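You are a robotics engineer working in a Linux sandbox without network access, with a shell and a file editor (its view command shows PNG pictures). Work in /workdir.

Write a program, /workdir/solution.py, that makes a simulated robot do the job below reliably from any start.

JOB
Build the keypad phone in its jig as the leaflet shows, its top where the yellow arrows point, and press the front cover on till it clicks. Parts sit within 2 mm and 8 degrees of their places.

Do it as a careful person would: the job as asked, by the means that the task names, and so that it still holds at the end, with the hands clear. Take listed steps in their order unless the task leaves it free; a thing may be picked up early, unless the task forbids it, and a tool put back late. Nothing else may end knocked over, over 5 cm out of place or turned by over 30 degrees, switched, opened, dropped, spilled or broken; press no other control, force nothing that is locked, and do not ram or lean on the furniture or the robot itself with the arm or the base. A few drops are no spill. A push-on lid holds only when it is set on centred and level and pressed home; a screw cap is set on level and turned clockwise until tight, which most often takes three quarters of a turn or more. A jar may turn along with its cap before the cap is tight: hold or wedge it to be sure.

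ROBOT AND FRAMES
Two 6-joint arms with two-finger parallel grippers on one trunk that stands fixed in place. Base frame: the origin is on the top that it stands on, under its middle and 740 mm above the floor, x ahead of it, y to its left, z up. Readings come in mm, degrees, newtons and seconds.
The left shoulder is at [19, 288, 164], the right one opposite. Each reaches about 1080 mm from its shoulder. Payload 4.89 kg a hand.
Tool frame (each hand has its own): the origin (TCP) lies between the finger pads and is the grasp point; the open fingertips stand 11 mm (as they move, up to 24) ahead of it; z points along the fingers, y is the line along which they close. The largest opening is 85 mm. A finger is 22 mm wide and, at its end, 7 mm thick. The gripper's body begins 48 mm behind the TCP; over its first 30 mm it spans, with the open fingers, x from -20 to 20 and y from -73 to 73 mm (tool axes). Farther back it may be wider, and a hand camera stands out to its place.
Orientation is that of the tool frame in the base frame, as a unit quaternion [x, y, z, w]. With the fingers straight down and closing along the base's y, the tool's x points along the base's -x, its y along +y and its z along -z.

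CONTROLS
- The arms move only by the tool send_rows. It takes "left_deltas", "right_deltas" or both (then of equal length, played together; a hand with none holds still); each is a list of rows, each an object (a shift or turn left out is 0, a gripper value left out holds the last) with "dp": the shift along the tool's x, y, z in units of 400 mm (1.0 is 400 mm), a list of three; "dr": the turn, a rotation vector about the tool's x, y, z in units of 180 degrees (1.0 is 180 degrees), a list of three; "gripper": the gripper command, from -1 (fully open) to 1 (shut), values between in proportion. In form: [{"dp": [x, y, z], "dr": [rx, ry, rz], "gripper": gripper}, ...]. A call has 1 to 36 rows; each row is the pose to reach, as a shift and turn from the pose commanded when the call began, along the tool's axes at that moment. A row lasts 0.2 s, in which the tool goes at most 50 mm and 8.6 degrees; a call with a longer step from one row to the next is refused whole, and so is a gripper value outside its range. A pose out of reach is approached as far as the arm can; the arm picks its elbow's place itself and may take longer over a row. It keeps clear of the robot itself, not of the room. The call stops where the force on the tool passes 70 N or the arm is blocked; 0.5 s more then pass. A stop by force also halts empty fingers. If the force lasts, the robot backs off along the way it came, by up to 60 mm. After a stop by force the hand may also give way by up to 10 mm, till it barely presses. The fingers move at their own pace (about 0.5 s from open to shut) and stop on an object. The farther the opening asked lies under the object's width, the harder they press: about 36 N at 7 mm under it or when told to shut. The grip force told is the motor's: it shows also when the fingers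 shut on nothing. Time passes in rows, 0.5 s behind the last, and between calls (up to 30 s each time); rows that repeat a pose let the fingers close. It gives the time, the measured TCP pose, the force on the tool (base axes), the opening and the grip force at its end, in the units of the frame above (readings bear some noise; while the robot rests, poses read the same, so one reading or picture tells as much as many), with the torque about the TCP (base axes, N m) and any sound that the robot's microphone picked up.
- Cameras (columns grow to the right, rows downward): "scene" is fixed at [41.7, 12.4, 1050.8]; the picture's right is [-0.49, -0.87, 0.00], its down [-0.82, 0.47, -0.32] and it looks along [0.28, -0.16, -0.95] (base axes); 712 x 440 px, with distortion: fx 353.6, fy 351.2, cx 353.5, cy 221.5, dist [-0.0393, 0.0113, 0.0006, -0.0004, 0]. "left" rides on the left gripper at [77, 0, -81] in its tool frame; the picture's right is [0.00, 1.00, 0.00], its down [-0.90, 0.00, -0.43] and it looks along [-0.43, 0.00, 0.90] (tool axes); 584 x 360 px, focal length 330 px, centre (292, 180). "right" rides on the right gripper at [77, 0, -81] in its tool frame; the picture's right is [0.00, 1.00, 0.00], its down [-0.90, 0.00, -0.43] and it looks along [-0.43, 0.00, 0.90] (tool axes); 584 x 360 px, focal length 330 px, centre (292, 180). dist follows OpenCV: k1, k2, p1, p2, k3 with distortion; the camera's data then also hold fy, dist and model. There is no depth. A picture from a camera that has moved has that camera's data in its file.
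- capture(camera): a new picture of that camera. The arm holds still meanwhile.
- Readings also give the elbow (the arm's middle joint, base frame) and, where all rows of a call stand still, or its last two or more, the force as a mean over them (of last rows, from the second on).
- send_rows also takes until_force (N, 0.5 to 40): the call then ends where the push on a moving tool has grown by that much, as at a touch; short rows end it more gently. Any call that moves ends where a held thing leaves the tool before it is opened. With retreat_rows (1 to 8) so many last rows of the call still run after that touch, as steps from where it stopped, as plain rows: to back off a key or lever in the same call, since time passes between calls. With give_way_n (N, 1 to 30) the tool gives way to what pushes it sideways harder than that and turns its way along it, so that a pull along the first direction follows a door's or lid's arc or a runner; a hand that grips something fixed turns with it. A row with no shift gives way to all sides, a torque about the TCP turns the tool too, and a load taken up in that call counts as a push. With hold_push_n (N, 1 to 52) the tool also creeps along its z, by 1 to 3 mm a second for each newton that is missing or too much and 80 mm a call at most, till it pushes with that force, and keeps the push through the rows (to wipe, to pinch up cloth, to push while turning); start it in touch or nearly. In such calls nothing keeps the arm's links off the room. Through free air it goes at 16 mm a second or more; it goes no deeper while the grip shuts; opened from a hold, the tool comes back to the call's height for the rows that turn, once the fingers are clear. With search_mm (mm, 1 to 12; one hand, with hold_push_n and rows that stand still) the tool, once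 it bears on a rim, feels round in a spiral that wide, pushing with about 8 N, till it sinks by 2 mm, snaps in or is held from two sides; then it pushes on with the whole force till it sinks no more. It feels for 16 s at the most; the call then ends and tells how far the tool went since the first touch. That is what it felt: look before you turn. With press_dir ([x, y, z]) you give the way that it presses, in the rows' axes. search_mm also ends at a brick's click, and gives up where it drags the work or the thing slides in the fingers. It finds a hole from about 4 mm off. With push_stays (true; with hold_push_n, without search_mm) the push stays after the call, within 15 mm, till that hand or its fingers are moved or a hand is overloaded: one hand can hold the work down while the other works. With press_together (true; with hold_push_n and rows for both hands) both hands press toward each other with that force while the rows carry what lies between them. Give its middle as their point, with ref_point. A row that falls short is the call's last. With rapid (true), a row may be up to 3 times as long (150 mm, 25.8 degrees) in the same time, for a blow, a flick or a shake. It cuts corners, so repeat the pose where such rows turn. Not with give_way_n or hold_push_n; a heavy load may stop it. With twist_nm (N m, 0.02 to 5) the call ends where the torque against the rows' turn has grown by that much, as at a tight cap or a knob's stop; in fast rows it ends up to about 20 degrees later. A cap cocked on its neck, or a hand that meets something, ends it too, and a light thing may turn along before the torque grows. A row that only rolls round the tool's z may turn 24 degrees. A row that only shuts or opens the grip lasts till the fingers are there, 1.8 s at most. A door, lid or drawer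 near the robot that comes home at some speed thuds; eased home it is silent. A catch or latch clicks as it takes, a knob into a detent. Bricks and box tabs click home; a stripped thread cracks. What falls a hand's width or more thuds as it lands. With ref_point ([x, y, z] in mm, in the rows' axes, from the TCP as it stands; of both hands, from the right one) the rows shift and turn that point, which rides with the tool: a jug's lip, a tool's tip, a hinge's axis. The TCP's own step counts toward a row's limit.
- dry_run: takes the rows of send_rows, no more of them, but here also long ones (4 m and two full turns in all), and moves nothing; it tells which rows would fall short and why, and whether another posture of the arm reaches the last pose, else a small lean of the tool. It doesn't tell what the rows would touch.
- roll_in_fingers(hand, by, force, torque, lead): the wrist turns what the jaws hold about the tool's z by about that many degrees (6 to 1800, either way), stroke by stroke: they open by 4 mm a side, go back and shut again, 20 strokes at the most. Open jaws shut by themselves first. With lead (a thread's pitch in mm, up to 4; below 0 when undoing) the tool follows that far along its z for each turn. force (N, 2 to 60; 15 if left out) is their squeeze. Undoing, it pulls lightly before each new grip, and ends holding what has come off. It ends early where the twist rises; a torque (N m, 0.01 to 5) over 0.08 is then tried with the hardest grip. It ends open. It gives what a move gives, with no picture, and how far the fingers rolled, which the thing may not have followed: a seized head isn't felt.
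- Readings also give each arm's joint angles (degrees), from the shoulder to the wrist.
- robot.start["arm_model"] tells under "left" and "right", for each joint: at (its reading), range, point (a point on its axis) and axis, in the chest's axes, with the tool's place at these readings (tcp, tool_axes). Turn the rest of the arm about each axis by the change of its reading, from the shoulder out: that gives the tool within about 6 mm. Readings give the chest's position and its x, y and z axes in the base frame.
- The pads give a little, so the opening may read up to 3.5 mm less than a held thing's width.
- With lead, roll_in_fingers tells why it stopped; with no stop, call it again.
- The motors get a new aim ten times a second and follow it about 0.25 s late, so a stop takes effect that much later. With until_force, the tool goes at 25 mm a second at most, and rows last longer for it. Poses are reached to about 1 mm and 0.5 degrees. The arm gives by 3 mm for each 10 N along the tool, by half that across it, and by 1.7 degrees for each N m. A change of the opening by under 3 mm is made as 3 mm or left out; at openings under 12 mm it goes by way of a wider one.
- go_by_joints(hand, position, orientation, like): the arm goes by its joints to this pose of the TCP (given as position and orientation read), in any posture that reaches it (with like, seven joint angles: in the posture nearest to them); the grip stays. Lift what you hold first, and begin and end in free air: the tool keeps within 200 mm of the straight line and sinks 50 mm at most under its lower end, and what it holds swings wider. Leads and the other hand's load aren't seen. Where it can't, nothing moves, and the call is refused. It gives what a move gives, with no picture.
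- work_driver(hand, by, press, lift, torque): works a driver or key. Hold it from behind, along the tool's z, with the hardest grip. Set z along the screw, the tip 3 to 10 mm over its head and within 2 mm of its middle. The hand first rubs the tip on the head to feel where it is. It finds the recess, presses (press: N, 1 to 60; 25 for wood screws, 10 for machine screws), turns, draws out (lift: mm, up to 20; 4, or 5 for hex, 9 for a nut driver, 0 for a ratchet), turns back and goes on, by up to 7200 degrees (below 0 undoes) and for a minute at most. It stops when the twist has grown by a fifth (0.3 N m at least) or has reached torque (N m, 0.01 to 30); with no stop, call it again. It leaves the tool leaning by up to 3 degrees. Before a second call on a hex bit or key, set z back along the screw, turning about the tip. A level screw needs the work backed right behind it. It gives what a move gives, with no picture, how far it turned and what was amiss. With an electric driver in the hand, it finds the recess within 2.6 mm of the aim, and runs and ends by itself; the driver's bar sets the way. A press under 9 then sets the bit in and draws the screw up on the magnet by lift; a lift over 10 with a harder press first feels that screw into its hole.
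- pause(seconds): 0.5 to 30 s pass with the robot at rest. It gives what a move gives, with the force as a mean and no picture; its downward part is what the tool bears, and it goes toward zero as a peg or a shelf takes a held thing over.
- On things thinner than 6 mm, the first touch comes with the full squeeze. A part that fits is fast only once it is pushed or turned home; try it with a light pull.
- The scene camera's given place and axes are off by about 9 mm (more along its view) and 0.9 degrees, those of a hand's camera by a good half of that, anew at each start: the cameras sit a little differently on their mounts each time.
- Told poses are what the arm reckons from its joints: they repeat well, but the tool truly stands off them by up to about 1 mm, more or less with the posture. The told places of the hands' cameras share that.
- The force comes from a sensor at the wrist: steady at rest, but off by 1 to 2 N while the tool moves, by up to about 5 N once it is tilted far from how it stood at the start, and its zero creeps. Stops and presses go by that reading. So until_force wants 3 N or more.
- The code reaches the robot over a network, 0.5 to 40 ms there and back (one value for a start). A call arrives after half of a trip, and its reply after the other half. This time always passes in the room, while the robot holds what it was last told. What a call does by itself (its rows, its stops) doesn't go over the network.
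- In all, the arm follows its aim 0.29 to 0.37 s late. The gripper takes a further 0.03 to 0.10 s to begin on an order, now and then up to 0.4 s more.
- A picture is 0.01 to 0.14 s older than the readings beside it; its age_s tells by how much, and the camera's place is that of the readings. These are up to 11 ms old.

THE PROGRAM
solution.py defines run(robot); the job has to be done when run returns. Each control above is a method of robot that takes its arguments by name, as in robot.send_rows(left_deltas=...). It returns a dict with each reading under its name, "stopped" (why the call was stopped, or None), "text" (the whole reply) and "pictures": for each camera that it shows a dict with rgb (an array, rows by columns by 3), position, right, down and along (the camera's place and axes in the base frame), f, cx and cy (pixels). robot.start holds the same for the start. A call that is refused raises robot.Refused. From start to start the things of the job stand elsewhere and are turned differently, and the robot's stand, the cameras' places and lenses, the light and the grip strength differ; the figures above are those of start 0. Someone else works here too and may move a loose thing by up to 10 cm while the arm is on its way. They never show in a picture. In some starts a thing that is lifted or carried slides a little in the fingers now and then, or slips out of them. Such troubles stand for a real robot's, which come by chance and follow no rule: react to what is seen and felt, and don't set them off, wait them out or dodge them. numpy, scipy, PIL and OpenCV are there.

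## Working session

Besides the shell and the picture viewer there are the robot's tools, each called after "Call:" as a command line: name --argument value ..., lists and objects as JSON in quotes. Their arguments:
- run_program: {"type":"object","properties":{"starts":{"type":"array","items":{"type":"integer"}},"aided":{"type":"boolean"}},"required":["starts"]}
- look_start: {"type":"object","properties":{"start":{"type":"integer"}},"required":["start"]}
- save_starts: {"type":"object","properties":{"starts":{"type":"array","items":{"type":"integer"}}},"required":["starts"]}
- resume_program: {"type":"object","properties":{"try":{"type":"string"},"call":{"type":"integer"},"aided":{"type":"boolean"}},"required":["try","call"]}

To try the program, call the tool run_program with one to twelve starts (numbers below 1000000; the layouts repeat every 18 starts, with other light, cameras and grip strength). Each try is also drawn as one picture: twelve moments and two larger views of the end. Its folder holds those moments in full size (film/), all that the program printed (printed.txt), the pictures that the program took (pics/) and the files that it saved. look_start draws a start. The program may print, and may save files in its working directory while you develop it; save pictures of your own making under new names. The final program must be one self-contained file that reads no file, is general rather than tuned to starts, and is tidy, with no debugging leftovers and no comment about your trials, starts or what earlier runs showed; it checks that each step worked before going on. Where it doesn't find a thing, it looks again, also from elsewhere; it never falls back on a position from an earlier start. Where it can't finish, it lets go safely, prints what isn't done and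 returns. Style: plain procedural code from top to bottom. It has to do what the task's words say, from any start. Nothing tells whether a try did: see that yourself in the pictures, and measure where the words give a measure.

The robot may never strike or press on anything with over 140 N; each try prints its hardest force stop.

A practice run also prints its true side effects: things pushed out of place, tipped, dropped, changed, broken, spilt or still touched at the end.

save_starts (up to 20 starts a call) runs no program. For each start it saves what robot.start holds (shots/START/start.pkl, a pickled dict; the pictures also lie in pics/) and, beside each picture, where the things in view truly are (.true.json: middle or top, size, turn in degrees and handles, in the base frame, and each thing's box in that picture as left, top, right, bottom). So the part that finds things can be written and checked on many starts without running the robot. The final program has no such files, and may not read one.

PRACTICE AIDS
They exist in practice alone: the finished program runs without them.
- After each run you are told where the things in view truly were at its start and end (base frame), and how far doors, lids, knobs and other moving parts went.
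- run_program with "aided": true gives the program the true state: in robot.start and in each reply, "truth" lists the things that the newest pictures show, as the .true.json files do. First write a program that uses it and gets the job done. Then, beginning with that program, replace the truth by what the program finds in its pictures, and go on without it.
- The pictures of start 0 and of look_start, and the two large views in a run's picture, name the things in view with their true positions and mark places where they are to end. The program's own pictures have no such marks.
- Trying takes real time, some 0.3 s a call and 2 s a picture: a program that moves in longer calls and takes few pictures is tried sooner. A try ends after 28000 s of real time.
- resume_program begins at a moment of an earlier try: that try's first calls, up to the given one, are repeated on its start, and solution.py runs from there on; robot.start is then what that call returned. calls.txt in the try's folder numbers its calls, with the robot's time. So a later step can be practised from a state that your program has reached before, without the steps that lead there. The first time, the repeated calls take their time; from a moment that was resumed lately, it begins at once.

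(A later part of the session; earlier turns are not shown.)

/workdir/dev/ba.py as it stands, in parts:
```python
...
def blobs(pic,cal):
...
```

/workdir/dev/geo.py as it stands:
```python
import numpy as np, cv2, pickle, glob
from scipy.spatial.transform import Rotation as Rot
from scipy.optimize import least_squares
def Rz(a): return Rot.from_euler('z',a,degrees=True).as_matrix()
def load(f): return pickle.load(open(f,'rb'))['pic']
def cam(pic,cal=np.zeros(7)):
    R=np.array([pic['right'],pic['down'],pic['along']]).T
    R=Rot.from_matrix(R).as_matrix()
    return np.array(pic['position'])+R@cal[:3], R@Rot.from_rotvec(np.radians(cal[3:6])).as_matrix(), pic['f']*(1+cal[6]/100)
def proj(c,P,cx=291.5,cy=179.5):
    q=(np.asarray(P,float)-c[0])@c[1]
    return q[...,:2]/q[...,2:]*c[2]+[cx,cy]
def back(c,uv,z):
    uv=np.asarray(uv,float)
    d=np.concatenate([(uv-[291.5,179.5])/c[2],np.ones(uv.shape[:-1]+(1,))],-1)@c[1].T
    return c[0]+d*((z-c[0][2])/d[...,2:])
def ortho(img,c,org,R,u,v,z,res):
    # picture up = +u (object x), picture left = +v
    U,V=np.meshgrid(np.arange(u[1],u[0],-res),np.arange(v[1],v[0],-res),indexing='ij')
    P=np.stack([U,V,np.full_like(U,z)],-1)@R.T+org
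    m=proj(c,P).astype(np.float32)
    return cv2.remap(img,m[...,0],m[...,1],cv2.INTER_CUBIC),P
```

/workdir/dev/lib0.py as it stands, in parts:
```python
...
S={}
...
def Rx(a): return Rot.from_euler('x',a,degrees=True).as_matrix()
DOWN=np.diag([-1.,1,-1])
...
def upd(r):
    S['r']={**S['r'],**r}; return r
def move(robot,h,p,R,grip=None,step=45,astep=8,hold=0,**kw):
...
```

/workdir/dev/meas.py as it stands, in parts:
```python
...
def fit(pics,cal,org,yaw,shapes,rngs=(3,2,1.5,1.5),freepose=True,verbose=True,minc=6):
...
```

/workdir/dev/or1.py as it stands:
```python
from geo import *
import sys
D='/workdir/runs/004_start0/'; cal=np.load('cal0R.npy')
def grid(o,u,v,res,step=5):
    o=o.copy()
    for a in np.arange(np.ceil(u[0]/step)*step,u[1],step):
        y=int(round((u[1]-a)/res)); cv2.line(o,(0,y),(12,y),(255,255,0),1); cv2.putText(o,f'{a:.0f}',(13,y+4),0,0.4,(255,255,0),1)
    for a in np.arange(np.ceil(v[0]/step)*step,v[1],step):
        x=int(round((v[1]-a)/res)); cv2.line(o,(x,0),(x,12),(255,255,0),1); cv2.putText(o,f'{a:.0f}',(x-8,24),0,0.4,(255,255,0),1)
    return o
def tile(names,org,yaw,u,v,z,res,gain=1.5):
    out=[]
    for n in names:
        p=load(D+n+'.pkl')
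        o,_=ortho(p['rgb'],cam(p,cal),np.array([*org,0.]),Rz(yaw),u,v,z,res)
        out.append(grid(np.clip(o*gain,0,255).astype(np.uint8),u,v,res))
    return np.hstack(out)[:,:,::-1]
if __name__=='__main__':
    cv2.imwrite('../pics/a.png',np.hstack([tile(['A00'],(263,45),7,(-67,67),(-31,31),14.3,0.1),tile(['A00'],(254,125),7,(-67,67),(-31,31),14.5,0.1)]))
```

View /workdir/pics/a.png

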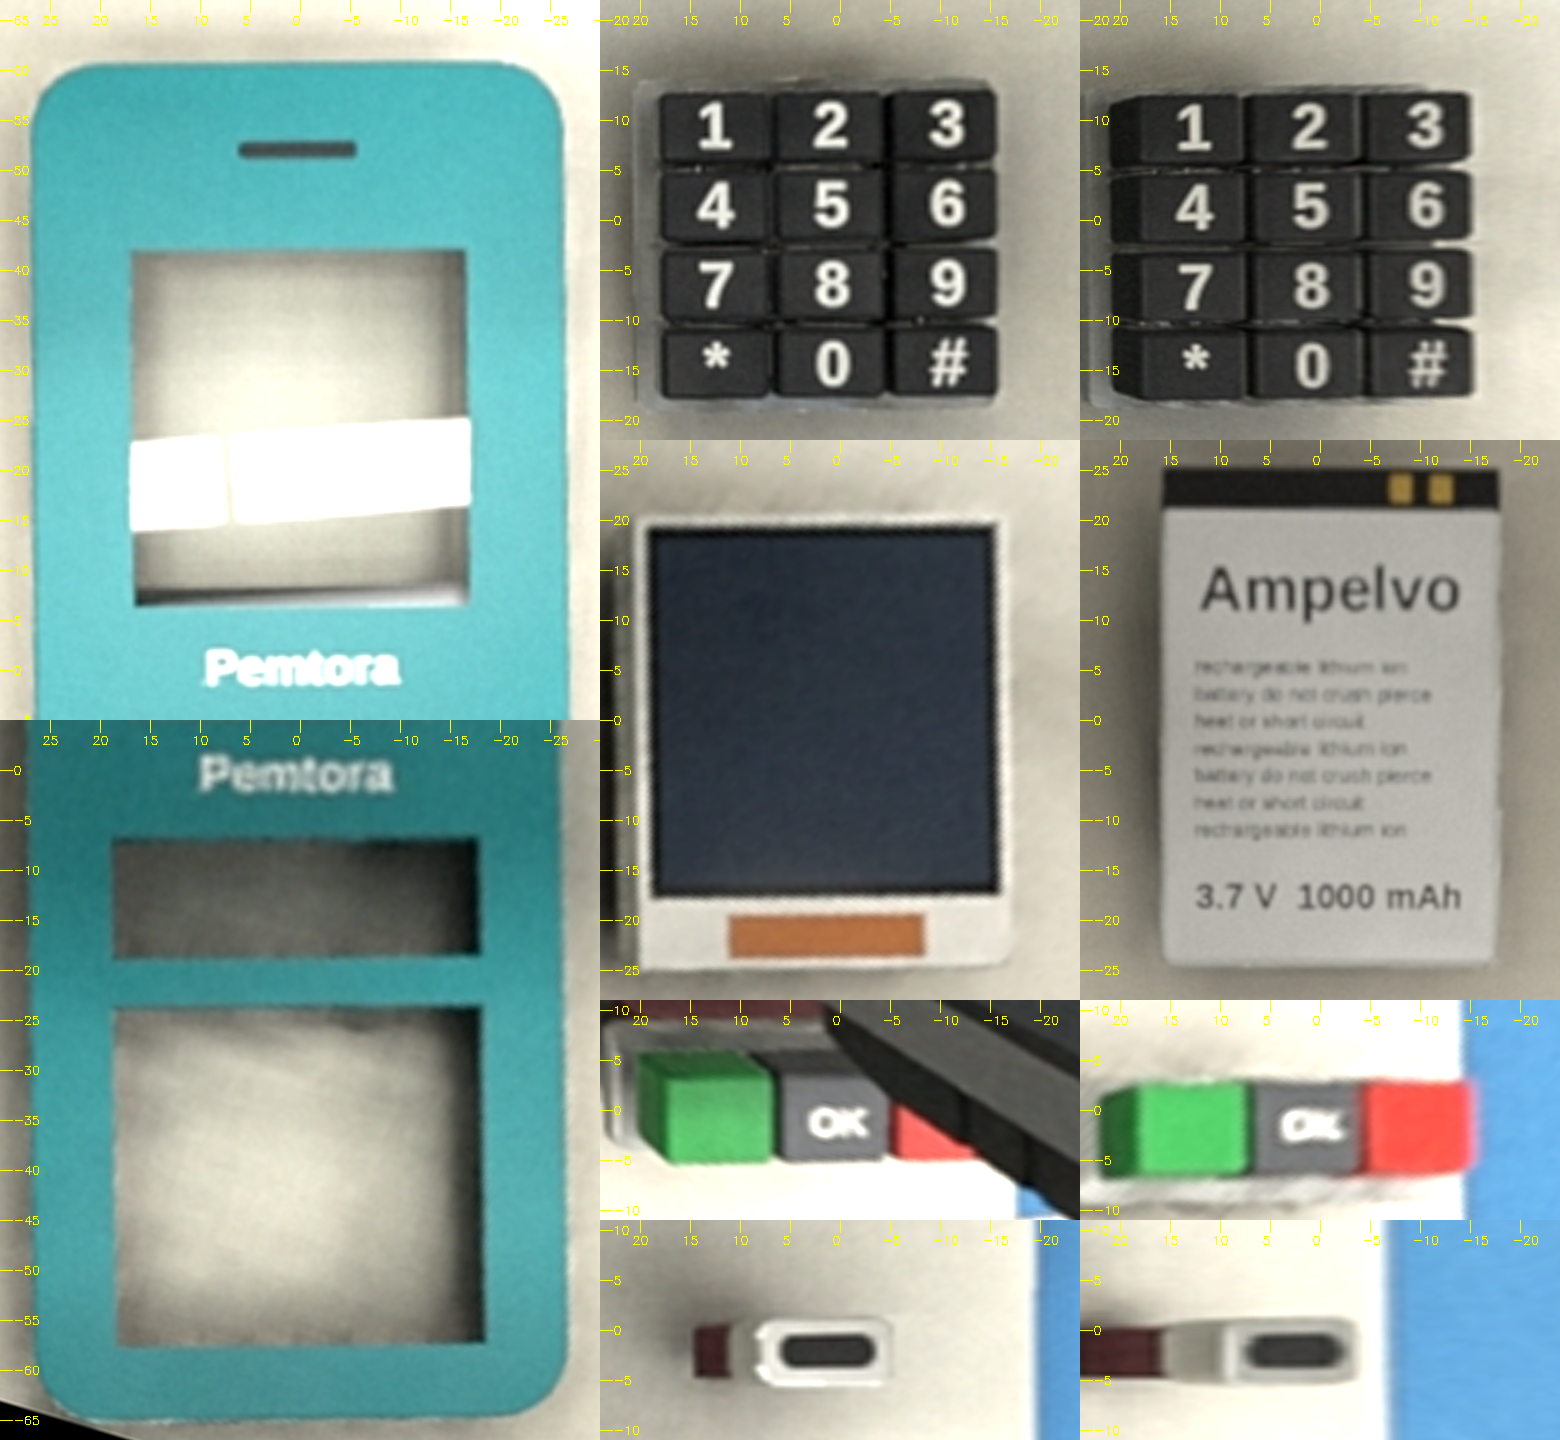

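```bash
cd /workdir/dev; cat > t.py <<'EOF'
from meas import *
np.set_printoptions(precision=3,suppress=True)
for D,h in [('/workdir/runs/004_start0/','right'),('/workdir/runs/005_start0/','left'),('/workdir/runs/003_start0/','right')]:
    A=[]
    for f in sorted(glob.glob(D+('[A-Z]*.pkl' if '003' not in D else 'leaf*.pkl'))):
        d=pickle.load(open(f,'rb')); r=d['r']; c=cam(d['pic'])
        R=Rot.from_quat(r[h+'_orientation']).as_matrix()
        A.append(np.r_[R.T@(c[0]-r[h+'_position']),Rot.from_matrix(Rz(90).T@R.T@c[1]).as_rotvec(degrees=True)])
    A=np.array(A); print(A.mean(0),A.std(0))
for i in range(18):
    r=pickle.load(open(f'../shots/{i}/start.pkl','rb'))
    o=[]
    for h in('left','right'):
        c=cam(r['pictures'][h]); R=Rot.from_quat(r[h+'_orientation']).as_matrix()
        o+=[np.r_[R.T@(c[0]-r[h+'_position']),Rot.from_matrix(Rz(90).T@R.T@c[1]).as_rotvec(degrees=True)].round(1)]
    print(i,*o,r['arm_model']['left']['point'][0],r['arm_model']['right']['point'][0])
D='/workdir/runs/005_start0/'; cal=np.load('cal0L.npy')
pics=[load(f) for f in sorted(glob.glob(D+'P*.pkl'))]
fit([pics[i] for i in(0,1,2,3,4,5,6,7,8,9,10,13,25,26)],cal,np.array([285,-272,5])+Rz(-4)@[-2,0.2,0],-4,[('slot','rect',(54,0,1.6,12,10.5)),('w1','rect',(26.3,0,35.6,33.6,10.5)),('w2','rect',(-10.8,0,11.8,36.6,10.5)),('w3','rect',(-38.5,0,33.8,36.6,10.5)),('out','round',(0,0,126,54,10.5))],rngs=(2,1.5,1.5))
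fit([pics[i] for i in(5,6,7,8,9,10,12,13,25,26,27)],cal,np.array([245,-350,13])+Rz(-4)@[-2,1.5,0],-4,[('scr','rect',(2.8,0,37.5,35.3,4)),('tab','rect',(-19.5,0,4.3,19.6,4))],rngs=(2,1.5,1.5))
fit([pics[i] for i in(6,7,8,9,10,12,13,25,26,27,28)],cal,np.array([241,-411,13])+Rz(-4)@[-1.8,1.5,0],-4,[('g','rect',(0,11.7,9.6,11,6)),('r','rect',(0,-11.7,9.6,11,6))],rngs=(2,1.5,1.5))
fit([pics[i] for i in(27,28,29)],cal,np.array([316,-416,13])+Rz(-4)@[-2.1,1.5,0],-4,[('g','rect',(0,0,3.5,9.7,4))],rngs=(2,1.5,1.5),freepose=False)
EOF
python3 t.py
```

```text
[ 76.364  -0.476 -81.903 -25.466   0.027  -0.075] [0.695 1.015 0.299 0.056 0.062 0.049]
[ 77.954  -0.155 -81.22  -25.481  -0.018  -0.09 ] [0.596 0.735 0.223 0.043 0.039 0.043]
[ 76.061  -1.159 -81.509 -25.416   0.084  -0.039] [0.113 0.114 0.116 0.032 0.053 0.054]
0 [ 78.2   0.6 -81.1 -25.5   0.   -0.1] [ 76.2  -1.2 -81.4 -25.5   0.   -0.1] [60.0, 420.0, 0.0] [60.0, -420.0, 0.0]
1 [ 76.6  -1.4 -81.2 -25.4  -0.   -0. ] [ 76.5   1.1 -81.9 -25.4  -0.   -0.1] [60.0, 420.0, 0.0] [60.0, -420.0, 0.0]
2 [ 77.1   1.3 -81.2 -25.4   0.1   0.1] [ 77.5  -1.  -81.9 -25.5   0.2   0. ] [60.0, 420.0, 0.0] [60.0, -420.0, 0.0]
3 [ 76.4   1.6 -81.5 -25.4  -0.    0.1] [ 77.8  -1.2 -81.7 -25.5  -0.    0.1] [60.0, 420.0, 0.0] [60.0, -420.0, 0.0]
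4 [ 75.8   0.3 -81.3 -25.5   0.    0. ] [ 78.    0.5 -81.8 -25.5  -0.   -0. ] [60.0, 420.0, 0.0] [60.0, -420.0, 0.0]
5 [ 78.3   0.  -81.4 -25.3   0.1  -0.1] [ 75.8  -0.6 -81.9 -25.4  -0.   -0.1] [60.0, 420.0, 0.0] [60.0, -420.0, 0.0]
6 [ 78.2   0.4 -81.4 -25.4   0.    0. ] [ 76.   -0.9 -82.  -25.5   0.   -0. ] [60.0, 420.0, 0.0] [60.0, -420.0, 0.0]
7 [ 76.9   1.4 -81.2 -25.5   0.1  -0.1] [ 77.7  -1.4 -81.9 -25.5   0.1  -0. ] [60.0, 420.0, 0.0] [60.0, -420.0, 0.0]
8 [ 77.5   0.7 -80.9 -25.5   0.    0. ] [ 76.6  -1.1 -82.2 -25.4   0.   -0. ] [60.0, 420.0, 0.0] [60.0, -420.0, 0.0]
9 [ 76.3   0.4 -80.9 -25.5   0.1   0.1] [ 78.2   0.2 -81.8 -25.5   0.    0. ] [60.0, 420.0, 0.0] [60.0, -420.0, 0.0]
10 [ 76.1   0.7 -81.3 -25.5  -0.   -0. ] [ 78.4   0.  -81.8 -25.5  -0.   -0. ] [60.0, 420.0, 0.0] [60.0, -420.0, 0.0]
11 [ 76.2   1.3 -81.2 -25.5  -0.1  -0.1] [ 77.6  -1.  -82.1 -25.5  -0.   -0.1] [60.0, 420.0, 0.0] [60.0, -420.0, 0.0]
12 [ 76.4  -1.  -81.4 -25.4  -0.   -0. ] [ 76.8   1.1 -81.7 -25.4   0.1  -0. ] [60.0, 420.0, 0.0] [60.0, -420.0, 0.0]
13 [ 78.    0.9 -81.3 -25.4  -0.    0. ] [ 76.7  -0.9 -81.8 -25.4  -0.1   0.1] [60.0, 420.0, 0.0] [60.0, -420.0, 0.0]
14 [ 75.6   0.8 -81.2 -25.5  -0.    0.1] [ 78.6   0.2 -82.  -25.6  -0.    0.1] [60.0, 420.0, 0.0] [60.0, -420.0, 0.0]
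15 [ 77.6   1.5 -81.1 -25.5  -0.   -0.1] [ 76.9  -1.3 -82.2 -25.6  -0.   -0.1] [60.0, 420.0, 0.0] [60.0, -420.0, 0.0]
16 [ 76.9  -1.6 -81.4 -25.6  -0.1  -0.1] [ 75.8   1.  -82.2 -25.6  -0.1  -0.1] [60.0, 420.0, 0.0] [60.0, -420.0, 0.0]
17 [ 77.4  -1.  -81.3 -25.4  -0.   -0. ] [ 75.9   0.7 -81.9 -25.5  -0.   -0. ] [60.0, 420.0, 0.0] [60.0, -420.0, 0.0]
slot [53.91  0.84  1.63 11.68  9.84]
w1 [26.02  0.7  35.64 33.63  9.83]
w2 [-10.37   0.34  12.14  36.84   9.97]
w3 [-38.34   0.08  34.1   37.11   9.88]
out [  0.06   0.53 125.47  53.91   9.38]
med res 0.177 shift sd [0.23 0.36]
scr [ 3.04  0.06 37.21 34.98  3.68]
tab [-19.47   0.01   4.33  19.58   4.06]
med res 0.11 shift sd [0.13 0.16]
g [ 1.12  5.65 10.08 10.99  0.72]
r [  1.28 -17.92   9.79  10.45   0.88]
med res 0.09 shift sd [0.09 0.19]
g [ 0.05 -1.38  3.41  9.67  2.76]
med res 0.088 shift sd [0. 0.]
```

```bash
cd /workdir/dev; cat > t.py <<'EOF'
from meas import *
np.set_printoptions(precision=2,suppress=True,linewidth=160)
MR=Rz(90)@Rot.from_euler('x',-25.45,degrees=True).as_matrix()
for D,h in [('/workdir/runs/004_start0/','right'),('/workdir/runs/005_start0/','left')]:
    A=[];B=[]
    for f in sorted(glob.glob(D+'[A-Z]*.pkl')):
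        d=pickle.load(open(f,'rb')); r=d['r']; c=cam(d['pic'])
        R=c[1]@MR.T
        A.append(np.c_[R,np.eye(3)]); B.append(c[0]-r[h+'_position'])
    x=np.linalg.lstsq(np.vstack(A),np.concatenate(B),rcond=None)[0]; e=(np.vstack(A)@x-np.concatenate(B)).reshape(-1,3)
    print(x,e.std(0))
    for f,b,a in list(zip(sorted(glob.glob(D+'[A-Z]*.pkl')),B,A))[::5]:
        r=pickle.load(open(f,'rb'))['r']; print(f[-7:-4],b-a[:,:3]@[77,0,-81.3],r[h+'_position'],r[h+'_joint angles'])
EOF
python3 t.py
```

```text
[ 76.86   0.16 -81.49   0.64  -1.23   0.49] [0.14 0.15 0.13]
A00 [ 0.58 -1.46  0.7 ] [295.0, 89.5, 83.8] [48.4, 20.4, 0.0, 105.1, 118.3, 83.2, 41.0]
A05 [ 0.87 -1.12  0.66] [287.7, 64.7, 84.0] [45.5, 14.9, 0.0, 114.8, 128.4, 79.7, 83.4]
A10 [ 0.81 -1.44  0.78] [265.9, 52.9, 83.8] [47.7, 10.6, 0.0, 123.0, 140.1, 82.3, 131.3]
J03 [ 0.6  -0.77  0.8 ] [311.7, -110.1, 54.8] [41.4, 5.2, 0.0, 146.8, 171.4, 106.2, 38.7]
J08 [ 1.1  -1.36  0.65] [369.7, -151.6, 55.3] [34.0, 12.4, 0.0, 123.1, 121.1, 110.5, 126.7]
J13 [ 0.77 -0.99  0.68] [349.4, -80.2, 114.2] [33.8, 8.5, 0.0, 114.0, 108.0, 93.1, -10.6]
M04 [ 0.59 -1.22  0.66] [303.2, 130.9, 42.4] [53.3, 26.9, 0.0, 104.4, 131.4, 89.9, 46.0]
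M09 [ 0.95 -0.98  0.6 ] [353.7, 136.7, 44.8] [45.1, 34.8, 0.0, 88.1, 106.7, 77.9, 36.1]
P02 [ 0.74 -1.06  0.83] [270.6, 218.1, 44.8] [54.8, 38.4, 0.0, 82.5, 107.3, 75.3, 46.2]
P07 [ 0.56 -0.93  0.85] [383.9, 230.4, 45.6] [59.4, 39.2, 0.0, 91.5, 146.7, 109.7, 49.6]
S00 [ 1.06 -0.99  0.44] [353.3, 56.0, 42.3] [44.4, 22.3, 0.0, 111.7, 133.9, 89.9, 37.6]
S05 [ 0.55 -1.09  0.66] [266.3, 45.6, 46.3] [60.2, 18.5, 0.0, 128.4, 162.5, 109.7, 50.4]
S10 [ 0.56 -1.16  0.73] [257.9, 89.9, 46.1] [45.8, 18.2, 0.0, 129.3, 163.7, 70.7, -48.8]
S15 [ 0.84 -1.1   0.6 ] [310.8, 0.8, 42.6] [43.4, 14.8, 0.0, 122.9, 137.6, 90.1, 126.1]
S20 [ 0.65 -1.48  0.7 ] [227.2, -5.4, 45.5] [59.1, 19.4, 0.0, 113.4, 112.4, 105.5, 144.7]
S25 [ 0.87 -1.21  0.56] [245.9, 11.8, 79.7] [52.3, 14.3, 0.0, 113.1, 113.4, 94.0, 175.5]
[ 76.86   0.18 -81.51  -1.25   0.72  -0.29] [0.16 0.15 0.17]
A00 [-0.81  0.81 -0.04] [272.4, 129.6, 83.8] [27.8, -5.9, 0.0, 135.7, 121.8, 84.4, 34.5]
A05 [-0.96  0.45  0.2 ] [261.3, 104.3, 113.5] [36.5, -4.5, 0.0, 128.4, 114.2, 90.0, -1.5]
0.4 [-1.4   0.52  0.02] [320.0, -110.0, 55.0] [50.9, 24.6, 0.0, 105.6, 130.0, 90.3, -38.7]
0.6 [-0.67  0.56 -0.15] [319.6, -110.0, 54.9] [50.9, 24.5, 0.0, 105.8, 130.4, 90.2, -39.1]
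P01 [-0.99  1.01 -0.24] [366.9, -275.2, 44.8] [62.8, 43.6, 0.0, 82.6, 139.5, 111.5, 56.3]
P06 [-1.05  0.79 -0.11] [303.4, -284.9, 80.0] [60.8, 38.6, 0.0, 79.6, 123.9, 90.4, 38.8]
P11 [-1.15  0.67  0.11] [293.1, -297.0, 80.0] [61.6, 40.1, 0.0, 76.4, 120.6, 89.7, 29.4]
P16 [-1.08  0.91 -0.17] [290.5, -302.0, 80.3] [61.9, 40.5, 0.0, 75.6, 120.2, 89.5, 26.9]
P21 [-1.07  0.91 -0.17] [290.5, -302.0, 80.3] [61.9, 40.6, 0.0, 75.6, 120.2, 89.5, 26.9]
P26 [-0.98  0.94  0.17] [291.3, -307.9, 80.2] [62.2, 41.1, 0.0, 74.8, 120.5, 89.7, 24.8]
```

```bash
cd /workdir/dev; cat > t.py <<'EOF'
from meas import *
np.set_printoptions(precision=2,suppress=True,linewidth=160)
MR=Rz(90)@Rot.from_euler('x',-25.45,degrees=True).as_matrix()
src=open('ba.py').read().split('def solve')[0]
exec(src)
cal=np.load('cal0R.npy')
M=np.array([[u,v,0] for u in(-10.8,-26.8,-34.8,-42.8,-50.8) for v in(11.7,0,-11.7)])
X=(M+[0,-1.48,14.55])@Rz(7).T+[254,125,0]
obs=[]
for n in names:
    b=blobs(pics[n],cal)
    if len(b)<8: continue
    for p,uv,a in b:
        d=np.linalg.norm(X[:,:2]-p[:2],axis=1)
        if d.min()<1: obs.append((n,d.argmin(),uv))
ns=sorted({o[0] for o in obs}); G={n:([o[1] for o in obs if o[0]==n],np.array([o[2] for o in obs if o[0]==n])) for n in ns}
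for mode in ['cam','tcp','avg']:
    P={}
    for n in ns:
        d=pickle.load(open(D+n+'.pkl','rb')); p=dict(d['pic']); c=cam(p)
        t=d['r']['right_position']+c[1]@MR.T@[76.86,.17,-81.5]
        p['position']={'cam':c[0],'tcp':t,'avg':(t+c[0])/2}[mode]; P[n]=p
    def res(x):
        X=M@Rot.from_rotvec(np.radians(x[10:13])).as_matrix().T+x[7:10]
        return np.concatenate([(proj(cam(P[n],x[:7]),X[G[n][0]])-G[n][1]).ravel() for n in ns])
    s=least_squares(res,np.r_[np.zeros(7),254,125,14,0,0,7],loss='soft_l1',f_scale=.3); print(mode,s.x,np.median(abs(s.fun)))
EOF
python3 t.py; cd ..; cat > dev/e5.py <<'EOF'
def run(robot):
    S['r']=robot.start
    MR=Rz(90)@Rx(-25.45)
    np.set_printoptions(precision=2,suppress=True,linewidth=160)
    for k in range(8):
        r=move(robot,'left',[400-10*k,200+15*k,300],Rz(10*k)@DOWN)
        a=r['left_position']
        for j in range(2):
            c=robot.capture(camera='left'); p=c['pictures']['left']
            if k==j==0: print(c.keys(),c['text'])
            R=np.array([p['right'],p['down'],p['along']]).T@MR.T
            q=upd(robot.pause(seconds=0.5))
            print(a,q['left_position'],p['position']-R@[76.86,.17,-81.5]-q['left_position'],p['age_s'])
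EOF
cat dev/lib0.py dev/e5.py > solution.py
```

```text
cam [ -1.77  -2.86   3.43   0.16  -0.45   0.37   0.39 254.21 123.48  14.41   0.08   0.12   6.9 ] 0.19748042689283807
tcp [ -1.51  -3.24   3.26   0.03  -0.56   0.33   0.32 253.5  124.83  13.87   0.05   0.09   6.89] 0.1345895600972966
avg [ -1.62  -3.03   3.38   0.1   -0.52   0.36   0.32 253.87 124.16  14.14   0.09   0.13   6.88] 0.1415011996467399
```

Call:
run_program --starts '[0]' --aided true

```text
start 0: the program ran to its end; ended at 25 s after 40 calls; force stops 0; side effects: none; picture: runs/007_start0/film.png
truly, at the start (base frame, mm): rear shell middle [263.0, 45.0, 19.0], turned -83.0 degrees; flat battery middle [213.0, 211.0, 16.0], turned -83.0 degrees; round loudspeaker middle [275.0, 243.0, 16.0], turned -83.0 degrees; main board middle [254.0, 125.0, 14.0], turned -83.0 degrees; display middle [245.0, -350.0, 15.0], turned -94.0 degrees; call key strip middle [241.0, -411.0, 16.0], turned -94.0 degrees; number keypad middle [320.0, -355.0, 16.0], turned -94.0 degrees; front cover middle [285.0, -272.0, 10.0], turned -94.0 degrees; leaflet middle [590.0, -148.0, 133.0], turned -89.0 degrees; parts board middle [277.0, 138.0, 7.0], turned -83.0 degrees
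truly, at the end (base frame, mm): rear shell middle [263.0, 45.0, 19.0], turned -83.0 degrees; flat battery middle [213.0, 211.0, 16.0], turned -83.0 degrees; round loudspeaker middle [275.0, 243.0, 16.0], turned -83.0 degrees; charging socket middle [340.0, 201.0, 16.0], turned -83.0 degrees; vibration motor middle [334.0, 250.0, 16.0], turned -83.0 degrees; main board middle [254.0, 125.0, 14.0], turned -83.0 degrees; display middle [245.0, -350.0, 15.0], turned -94.0 degrees; call key strip middle [241.0, -411.0, 16.0], turned -94.0 degrees; number keypad middle [320.0, -355.0, 16.0], turned -94.0 degrees; front cover middle [285.0, -272.0, 10.0], turned -94.0 degrees; leaflet middle [590.0, -148.0, 133.0], turned -89.0 degrees; parts board middle [277.0, 138.0, 7.0], turned -83.0 degrees
dict_keys(['stopped', 'text', 'taken', 'truth', 'pictures']) taken
[400.1, 200.0, 299.5] [400.1, 200.0, 299.4] [-1.09  0.67 -0.15] 0.036
[400.1, 200.0, 299.5] [400.1, 200.0, 299.4] [-1.05  0.55 -0.4 ] 0.043
[389.6, 215.8, 300.6] [389.6, 215.3, 300.4] [-1.21  1.02 -0.55] 0.047
[389.6, 215.8, 300.6] [389.6, 215.3, 300.5] [-1.1   0.49 -0.85] 0.03
[380.4, 230.1, 300.0] [380.5, 230.0, 300.0] [-1.48  0.69 -0.43] 0.024
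[380.4, 230.1, 300.0] [380.5, 230.0, 300.1] [-1.39  0.57 -0.45] 0.041
[369.8, 244.9, 300.1] [369.9, 244.8, 300.1] [-1.29  0.71 -0.32] 0.036
[369.8, 244.9, 300.1] [369.9, 244.8, 300.1] [-1.26  0.7  -0.32] 0.053
[359.8, 259.9, 299.9] [359.8, 259.8, 299.9] [-1.11  0.86 -0.15] 0.023
[359.8, 259.9, 299.9] [359.8, 259.8, 299.9] [-1.2   0.73 -0.07] 0.054
[350.6, 275.1, 300.0] [350.7, 275.1, 299.9] [-1.39  0.76 -0.26] 0.048
[350.6, 275.1, 300.0] [350.7, 275.1, 299.9] [-1.31  0.7  -0.44] 0.045
[339.7, 289.9, 299.5] [339.9, 289.9, 299.5] [-1.49  0.69 -0.33] 0.049
[339.7, 289.9, 299.5] [339.9, 289.9, 299.6] [-1.35  0.73 -0.38] 0.023
[329.2, 305.0, 300.5] [329.4, 304.9, 300.5] [-1.53  0.82 -0.03] 0.05
[329.2, 305.0, 300.5] [329.4, 304.9, 300.5] [-1.37  0.77 -0.06] 0.034
```

```bash
cd /workdir/dev; cat > t.py <<'EOF'
import pickle,numpy as np,cv2
out=[]
for i in [0,2,3,7,9,12,13,14,17]:
    p=pickle.load(open(f'../shots/{i}/start.pkl','rb'))['pictures']['scene']
    X,Y=np.meshgrid(np.arange(800,-200,-3.),np.arange(900,-800,-3.),indexing='ij')
    R=np.array([p['right'],p['down'],p['along']]); q=(np.stack([X,Y,X*0],-1)-p['position'])@R.T
    x=q[...,0]/q[...,2]; y=q[...,1]/q[...,2]; r=x*x+y*y; k=1+p['dist'][0]*r+p['dist'][1]*r*r
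    o=cv2.remap(p['rgb'],(x*k*p['f']+p['cx']).astype('f'),(y*k*p['fy']+p['cy']).astype('f'),1)
    for v in range(-600,900,200): cv2.putText(o,str(v),(int((900-v)/3)-12,20),0,.4,(255,0,0)); cv2.line(o,(int((900-v)/3),0),(int((900-v)/3),8),(255,0,0))
    for v in range(0,800,200): cv2.putText(o,str(v),(10,int((800-v)/3)+4),0,.4,(255,0,0))
    cv2.putText(o,f'start {i}',(450,320),0,.6,(255,0,0),2); out.append(o)
cv2.imwrite('../pics/a.png',np.vstack([np.hstack(out[k:k+3]) for k in(0,3,6)])[:,:,::-1])
EOF
python3 t.py
```

```text
(no output)
```

View /workdir/pics/a.png

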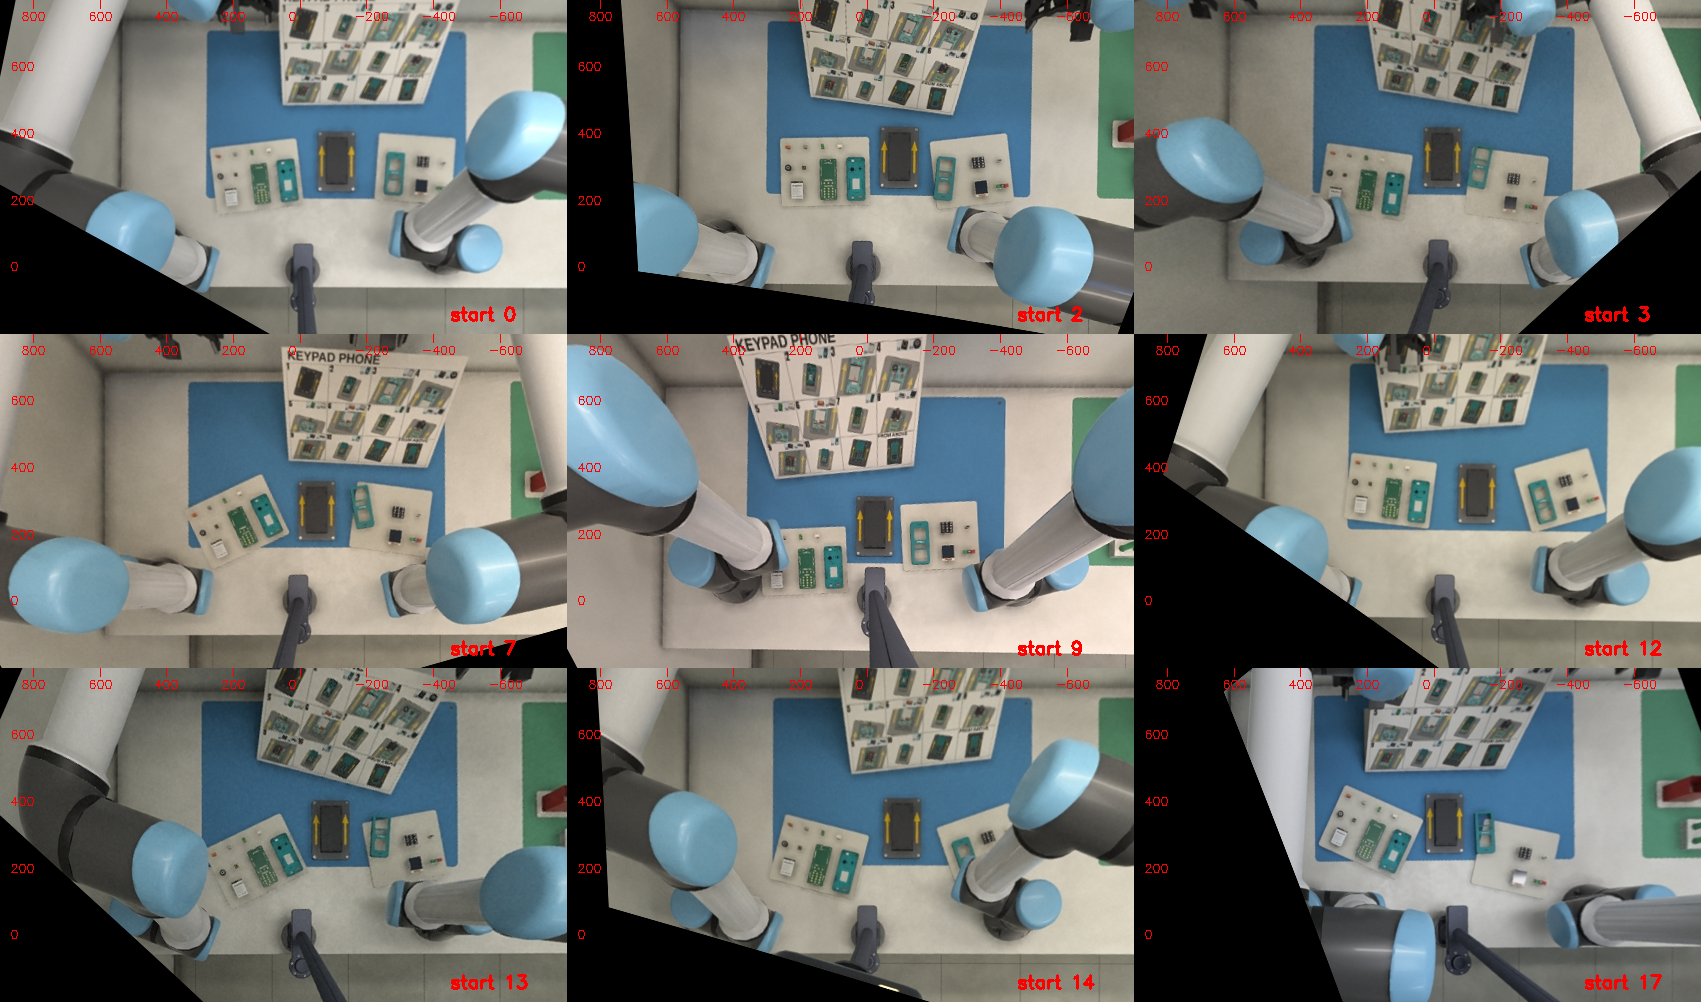

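```bash
cd /workdir/dev; cat > t.py <<'EOF'
from or1 import *
import or1
# colours (white-balanced on the parts board) and jig arrow geometry
def col(D,cal,n,org,yaw,z,pts,ref):
    p=load(D+n+'.pkl'); c=cam(p,cal); im=cv2.GaussianBlur(p['rgb'].astype('f'),(0,0),.6)
    def at(u,v,z):
        q=proj(c,np.array([*org,0])+Rz(yaw)@[u,v,z]); return cv2.getRectSubPix(im,(1,1),tuple(q))[0,0]
    w=at(*ref,5)
    print(n,w.round(),{k:(at(*uv,z)/w*200).round().astype(int).tolist() for k,uv in pts.items()})
D='/workdir/runs/004_start0/'; cal=np.load('cal0R.npy')
col(D,cal,'A00',(263,44.1),7,15.1,dict(teal=(8,0),bat=(-13,0),spk=(28,10),torch=(53,8),jack=(51,-9),usb=(-53.4,10),mot=(-51.5,-12)),(0,40))
col(D,cal,'M05',(254,123.5),7,14.6,dict(green=(20,0),gold=(-26.8,0)),(-20,40))
col(D,cal,'P03',(275,242),7,18.8,dict(black=(7,0),ring=(3.8,0)),(-20,-20))
col(D,cal,'P03',(280,197.3),7,18.8,dict(lens=(0,0),ring=(3.3,0)),(20,0))
col(D,cal,'P06',(334,249),7,18.4,dict(o=(0,5),g=(0.4,0)),(-20,0))
col(D,cal,'P06',(340,200),7,18.4,dict(o=(0,0),g=(2.9,1.3)),(-20,0))
col(D,cal,'P09',(346,150),7,18.4,dict(o=(3,0),g=(-3.7,1.7)),(0,20))
col(D,cal,'P09',(352,101),7,18.4,dict(o=(1,0),g=(-1.9,1.1),led=(4.3,-1)),(0,20))
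a=tile(['J00'],(322.5,-101.2),0,(10,60),(25,60),8.6,0.07,1.2); b=tile(['J01'],(322.5,-101.2),0,(-90,-40),(25,60),8.6,0.07,1.2)
c=tile(['J00'],(322.5,-101.2),0,(25,75),(0,35),22,0.07,3.5)
cv2.imwrite('../pics/a.png',np.hstack([a,b,c]))
from meas import *
pics=[load(f) for f in sorted(glob.glob(D+'J*.pkl'))]
fit(pics,cal,(322.5,-101.2,0),0,[('a','rect',(-12,44,62,6.4,8.5)),('b','rect',(-12,-44,62,6.4,8.5)),('s1','disc',(81.7,49,7.3,7.3,9)),('s2','disc',(-81.7,49,7.3,7.3,9))])
EOF
python3 t.py
```

```text
A00 [149. 144. 130.] {'teal': [56, 166, 186], 'bat': [245, 249, 262], 'spk': [34, 35, 38], 'torch': [207, 210, 218], 'jack': [48, 131, 71], 'usb': [236, 239, 251], 'mot': [275, 144, 55]}
M05 [129. 123. 110.] {'green': [59, 103, 90], 'gold': [248, 225, 140]}
P03 [153. 147. 132.] {'black': [32, 33, 35], 'ring': [120, 122, 126]}
P03 [148. 142. 128.] {'lens': [49, 54, 74], 'ring': [181, 156, 99]}
P06 [167. 161. 145.] {'o': [201, 102, 32], 'g': [107, 108, 111]}
P06 [177. 171. 155.] {'o': [120, 121, 125], 'g': [166, 140, 78]}
P09 [171. 166. 149.] {'o': [55, 133, 76], 'g': [178, 150, 78]}
P09 [161. 155. 140.] {'o': [224, 228, 234], 'g': [195, 169, 98], 'led': [219, 198, 83]}
a [-11.42  44.    62.55   6.43   8.5 ]
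b [-12.78 -43.88  65.17   6.36   8.56]
s1 [81.84 49.    7.33  7.3   8.31]
s2 [-82.15  49.1    7.25   7.3    8.83]
med res 0.084 shift sd [0.17 0.15]
```

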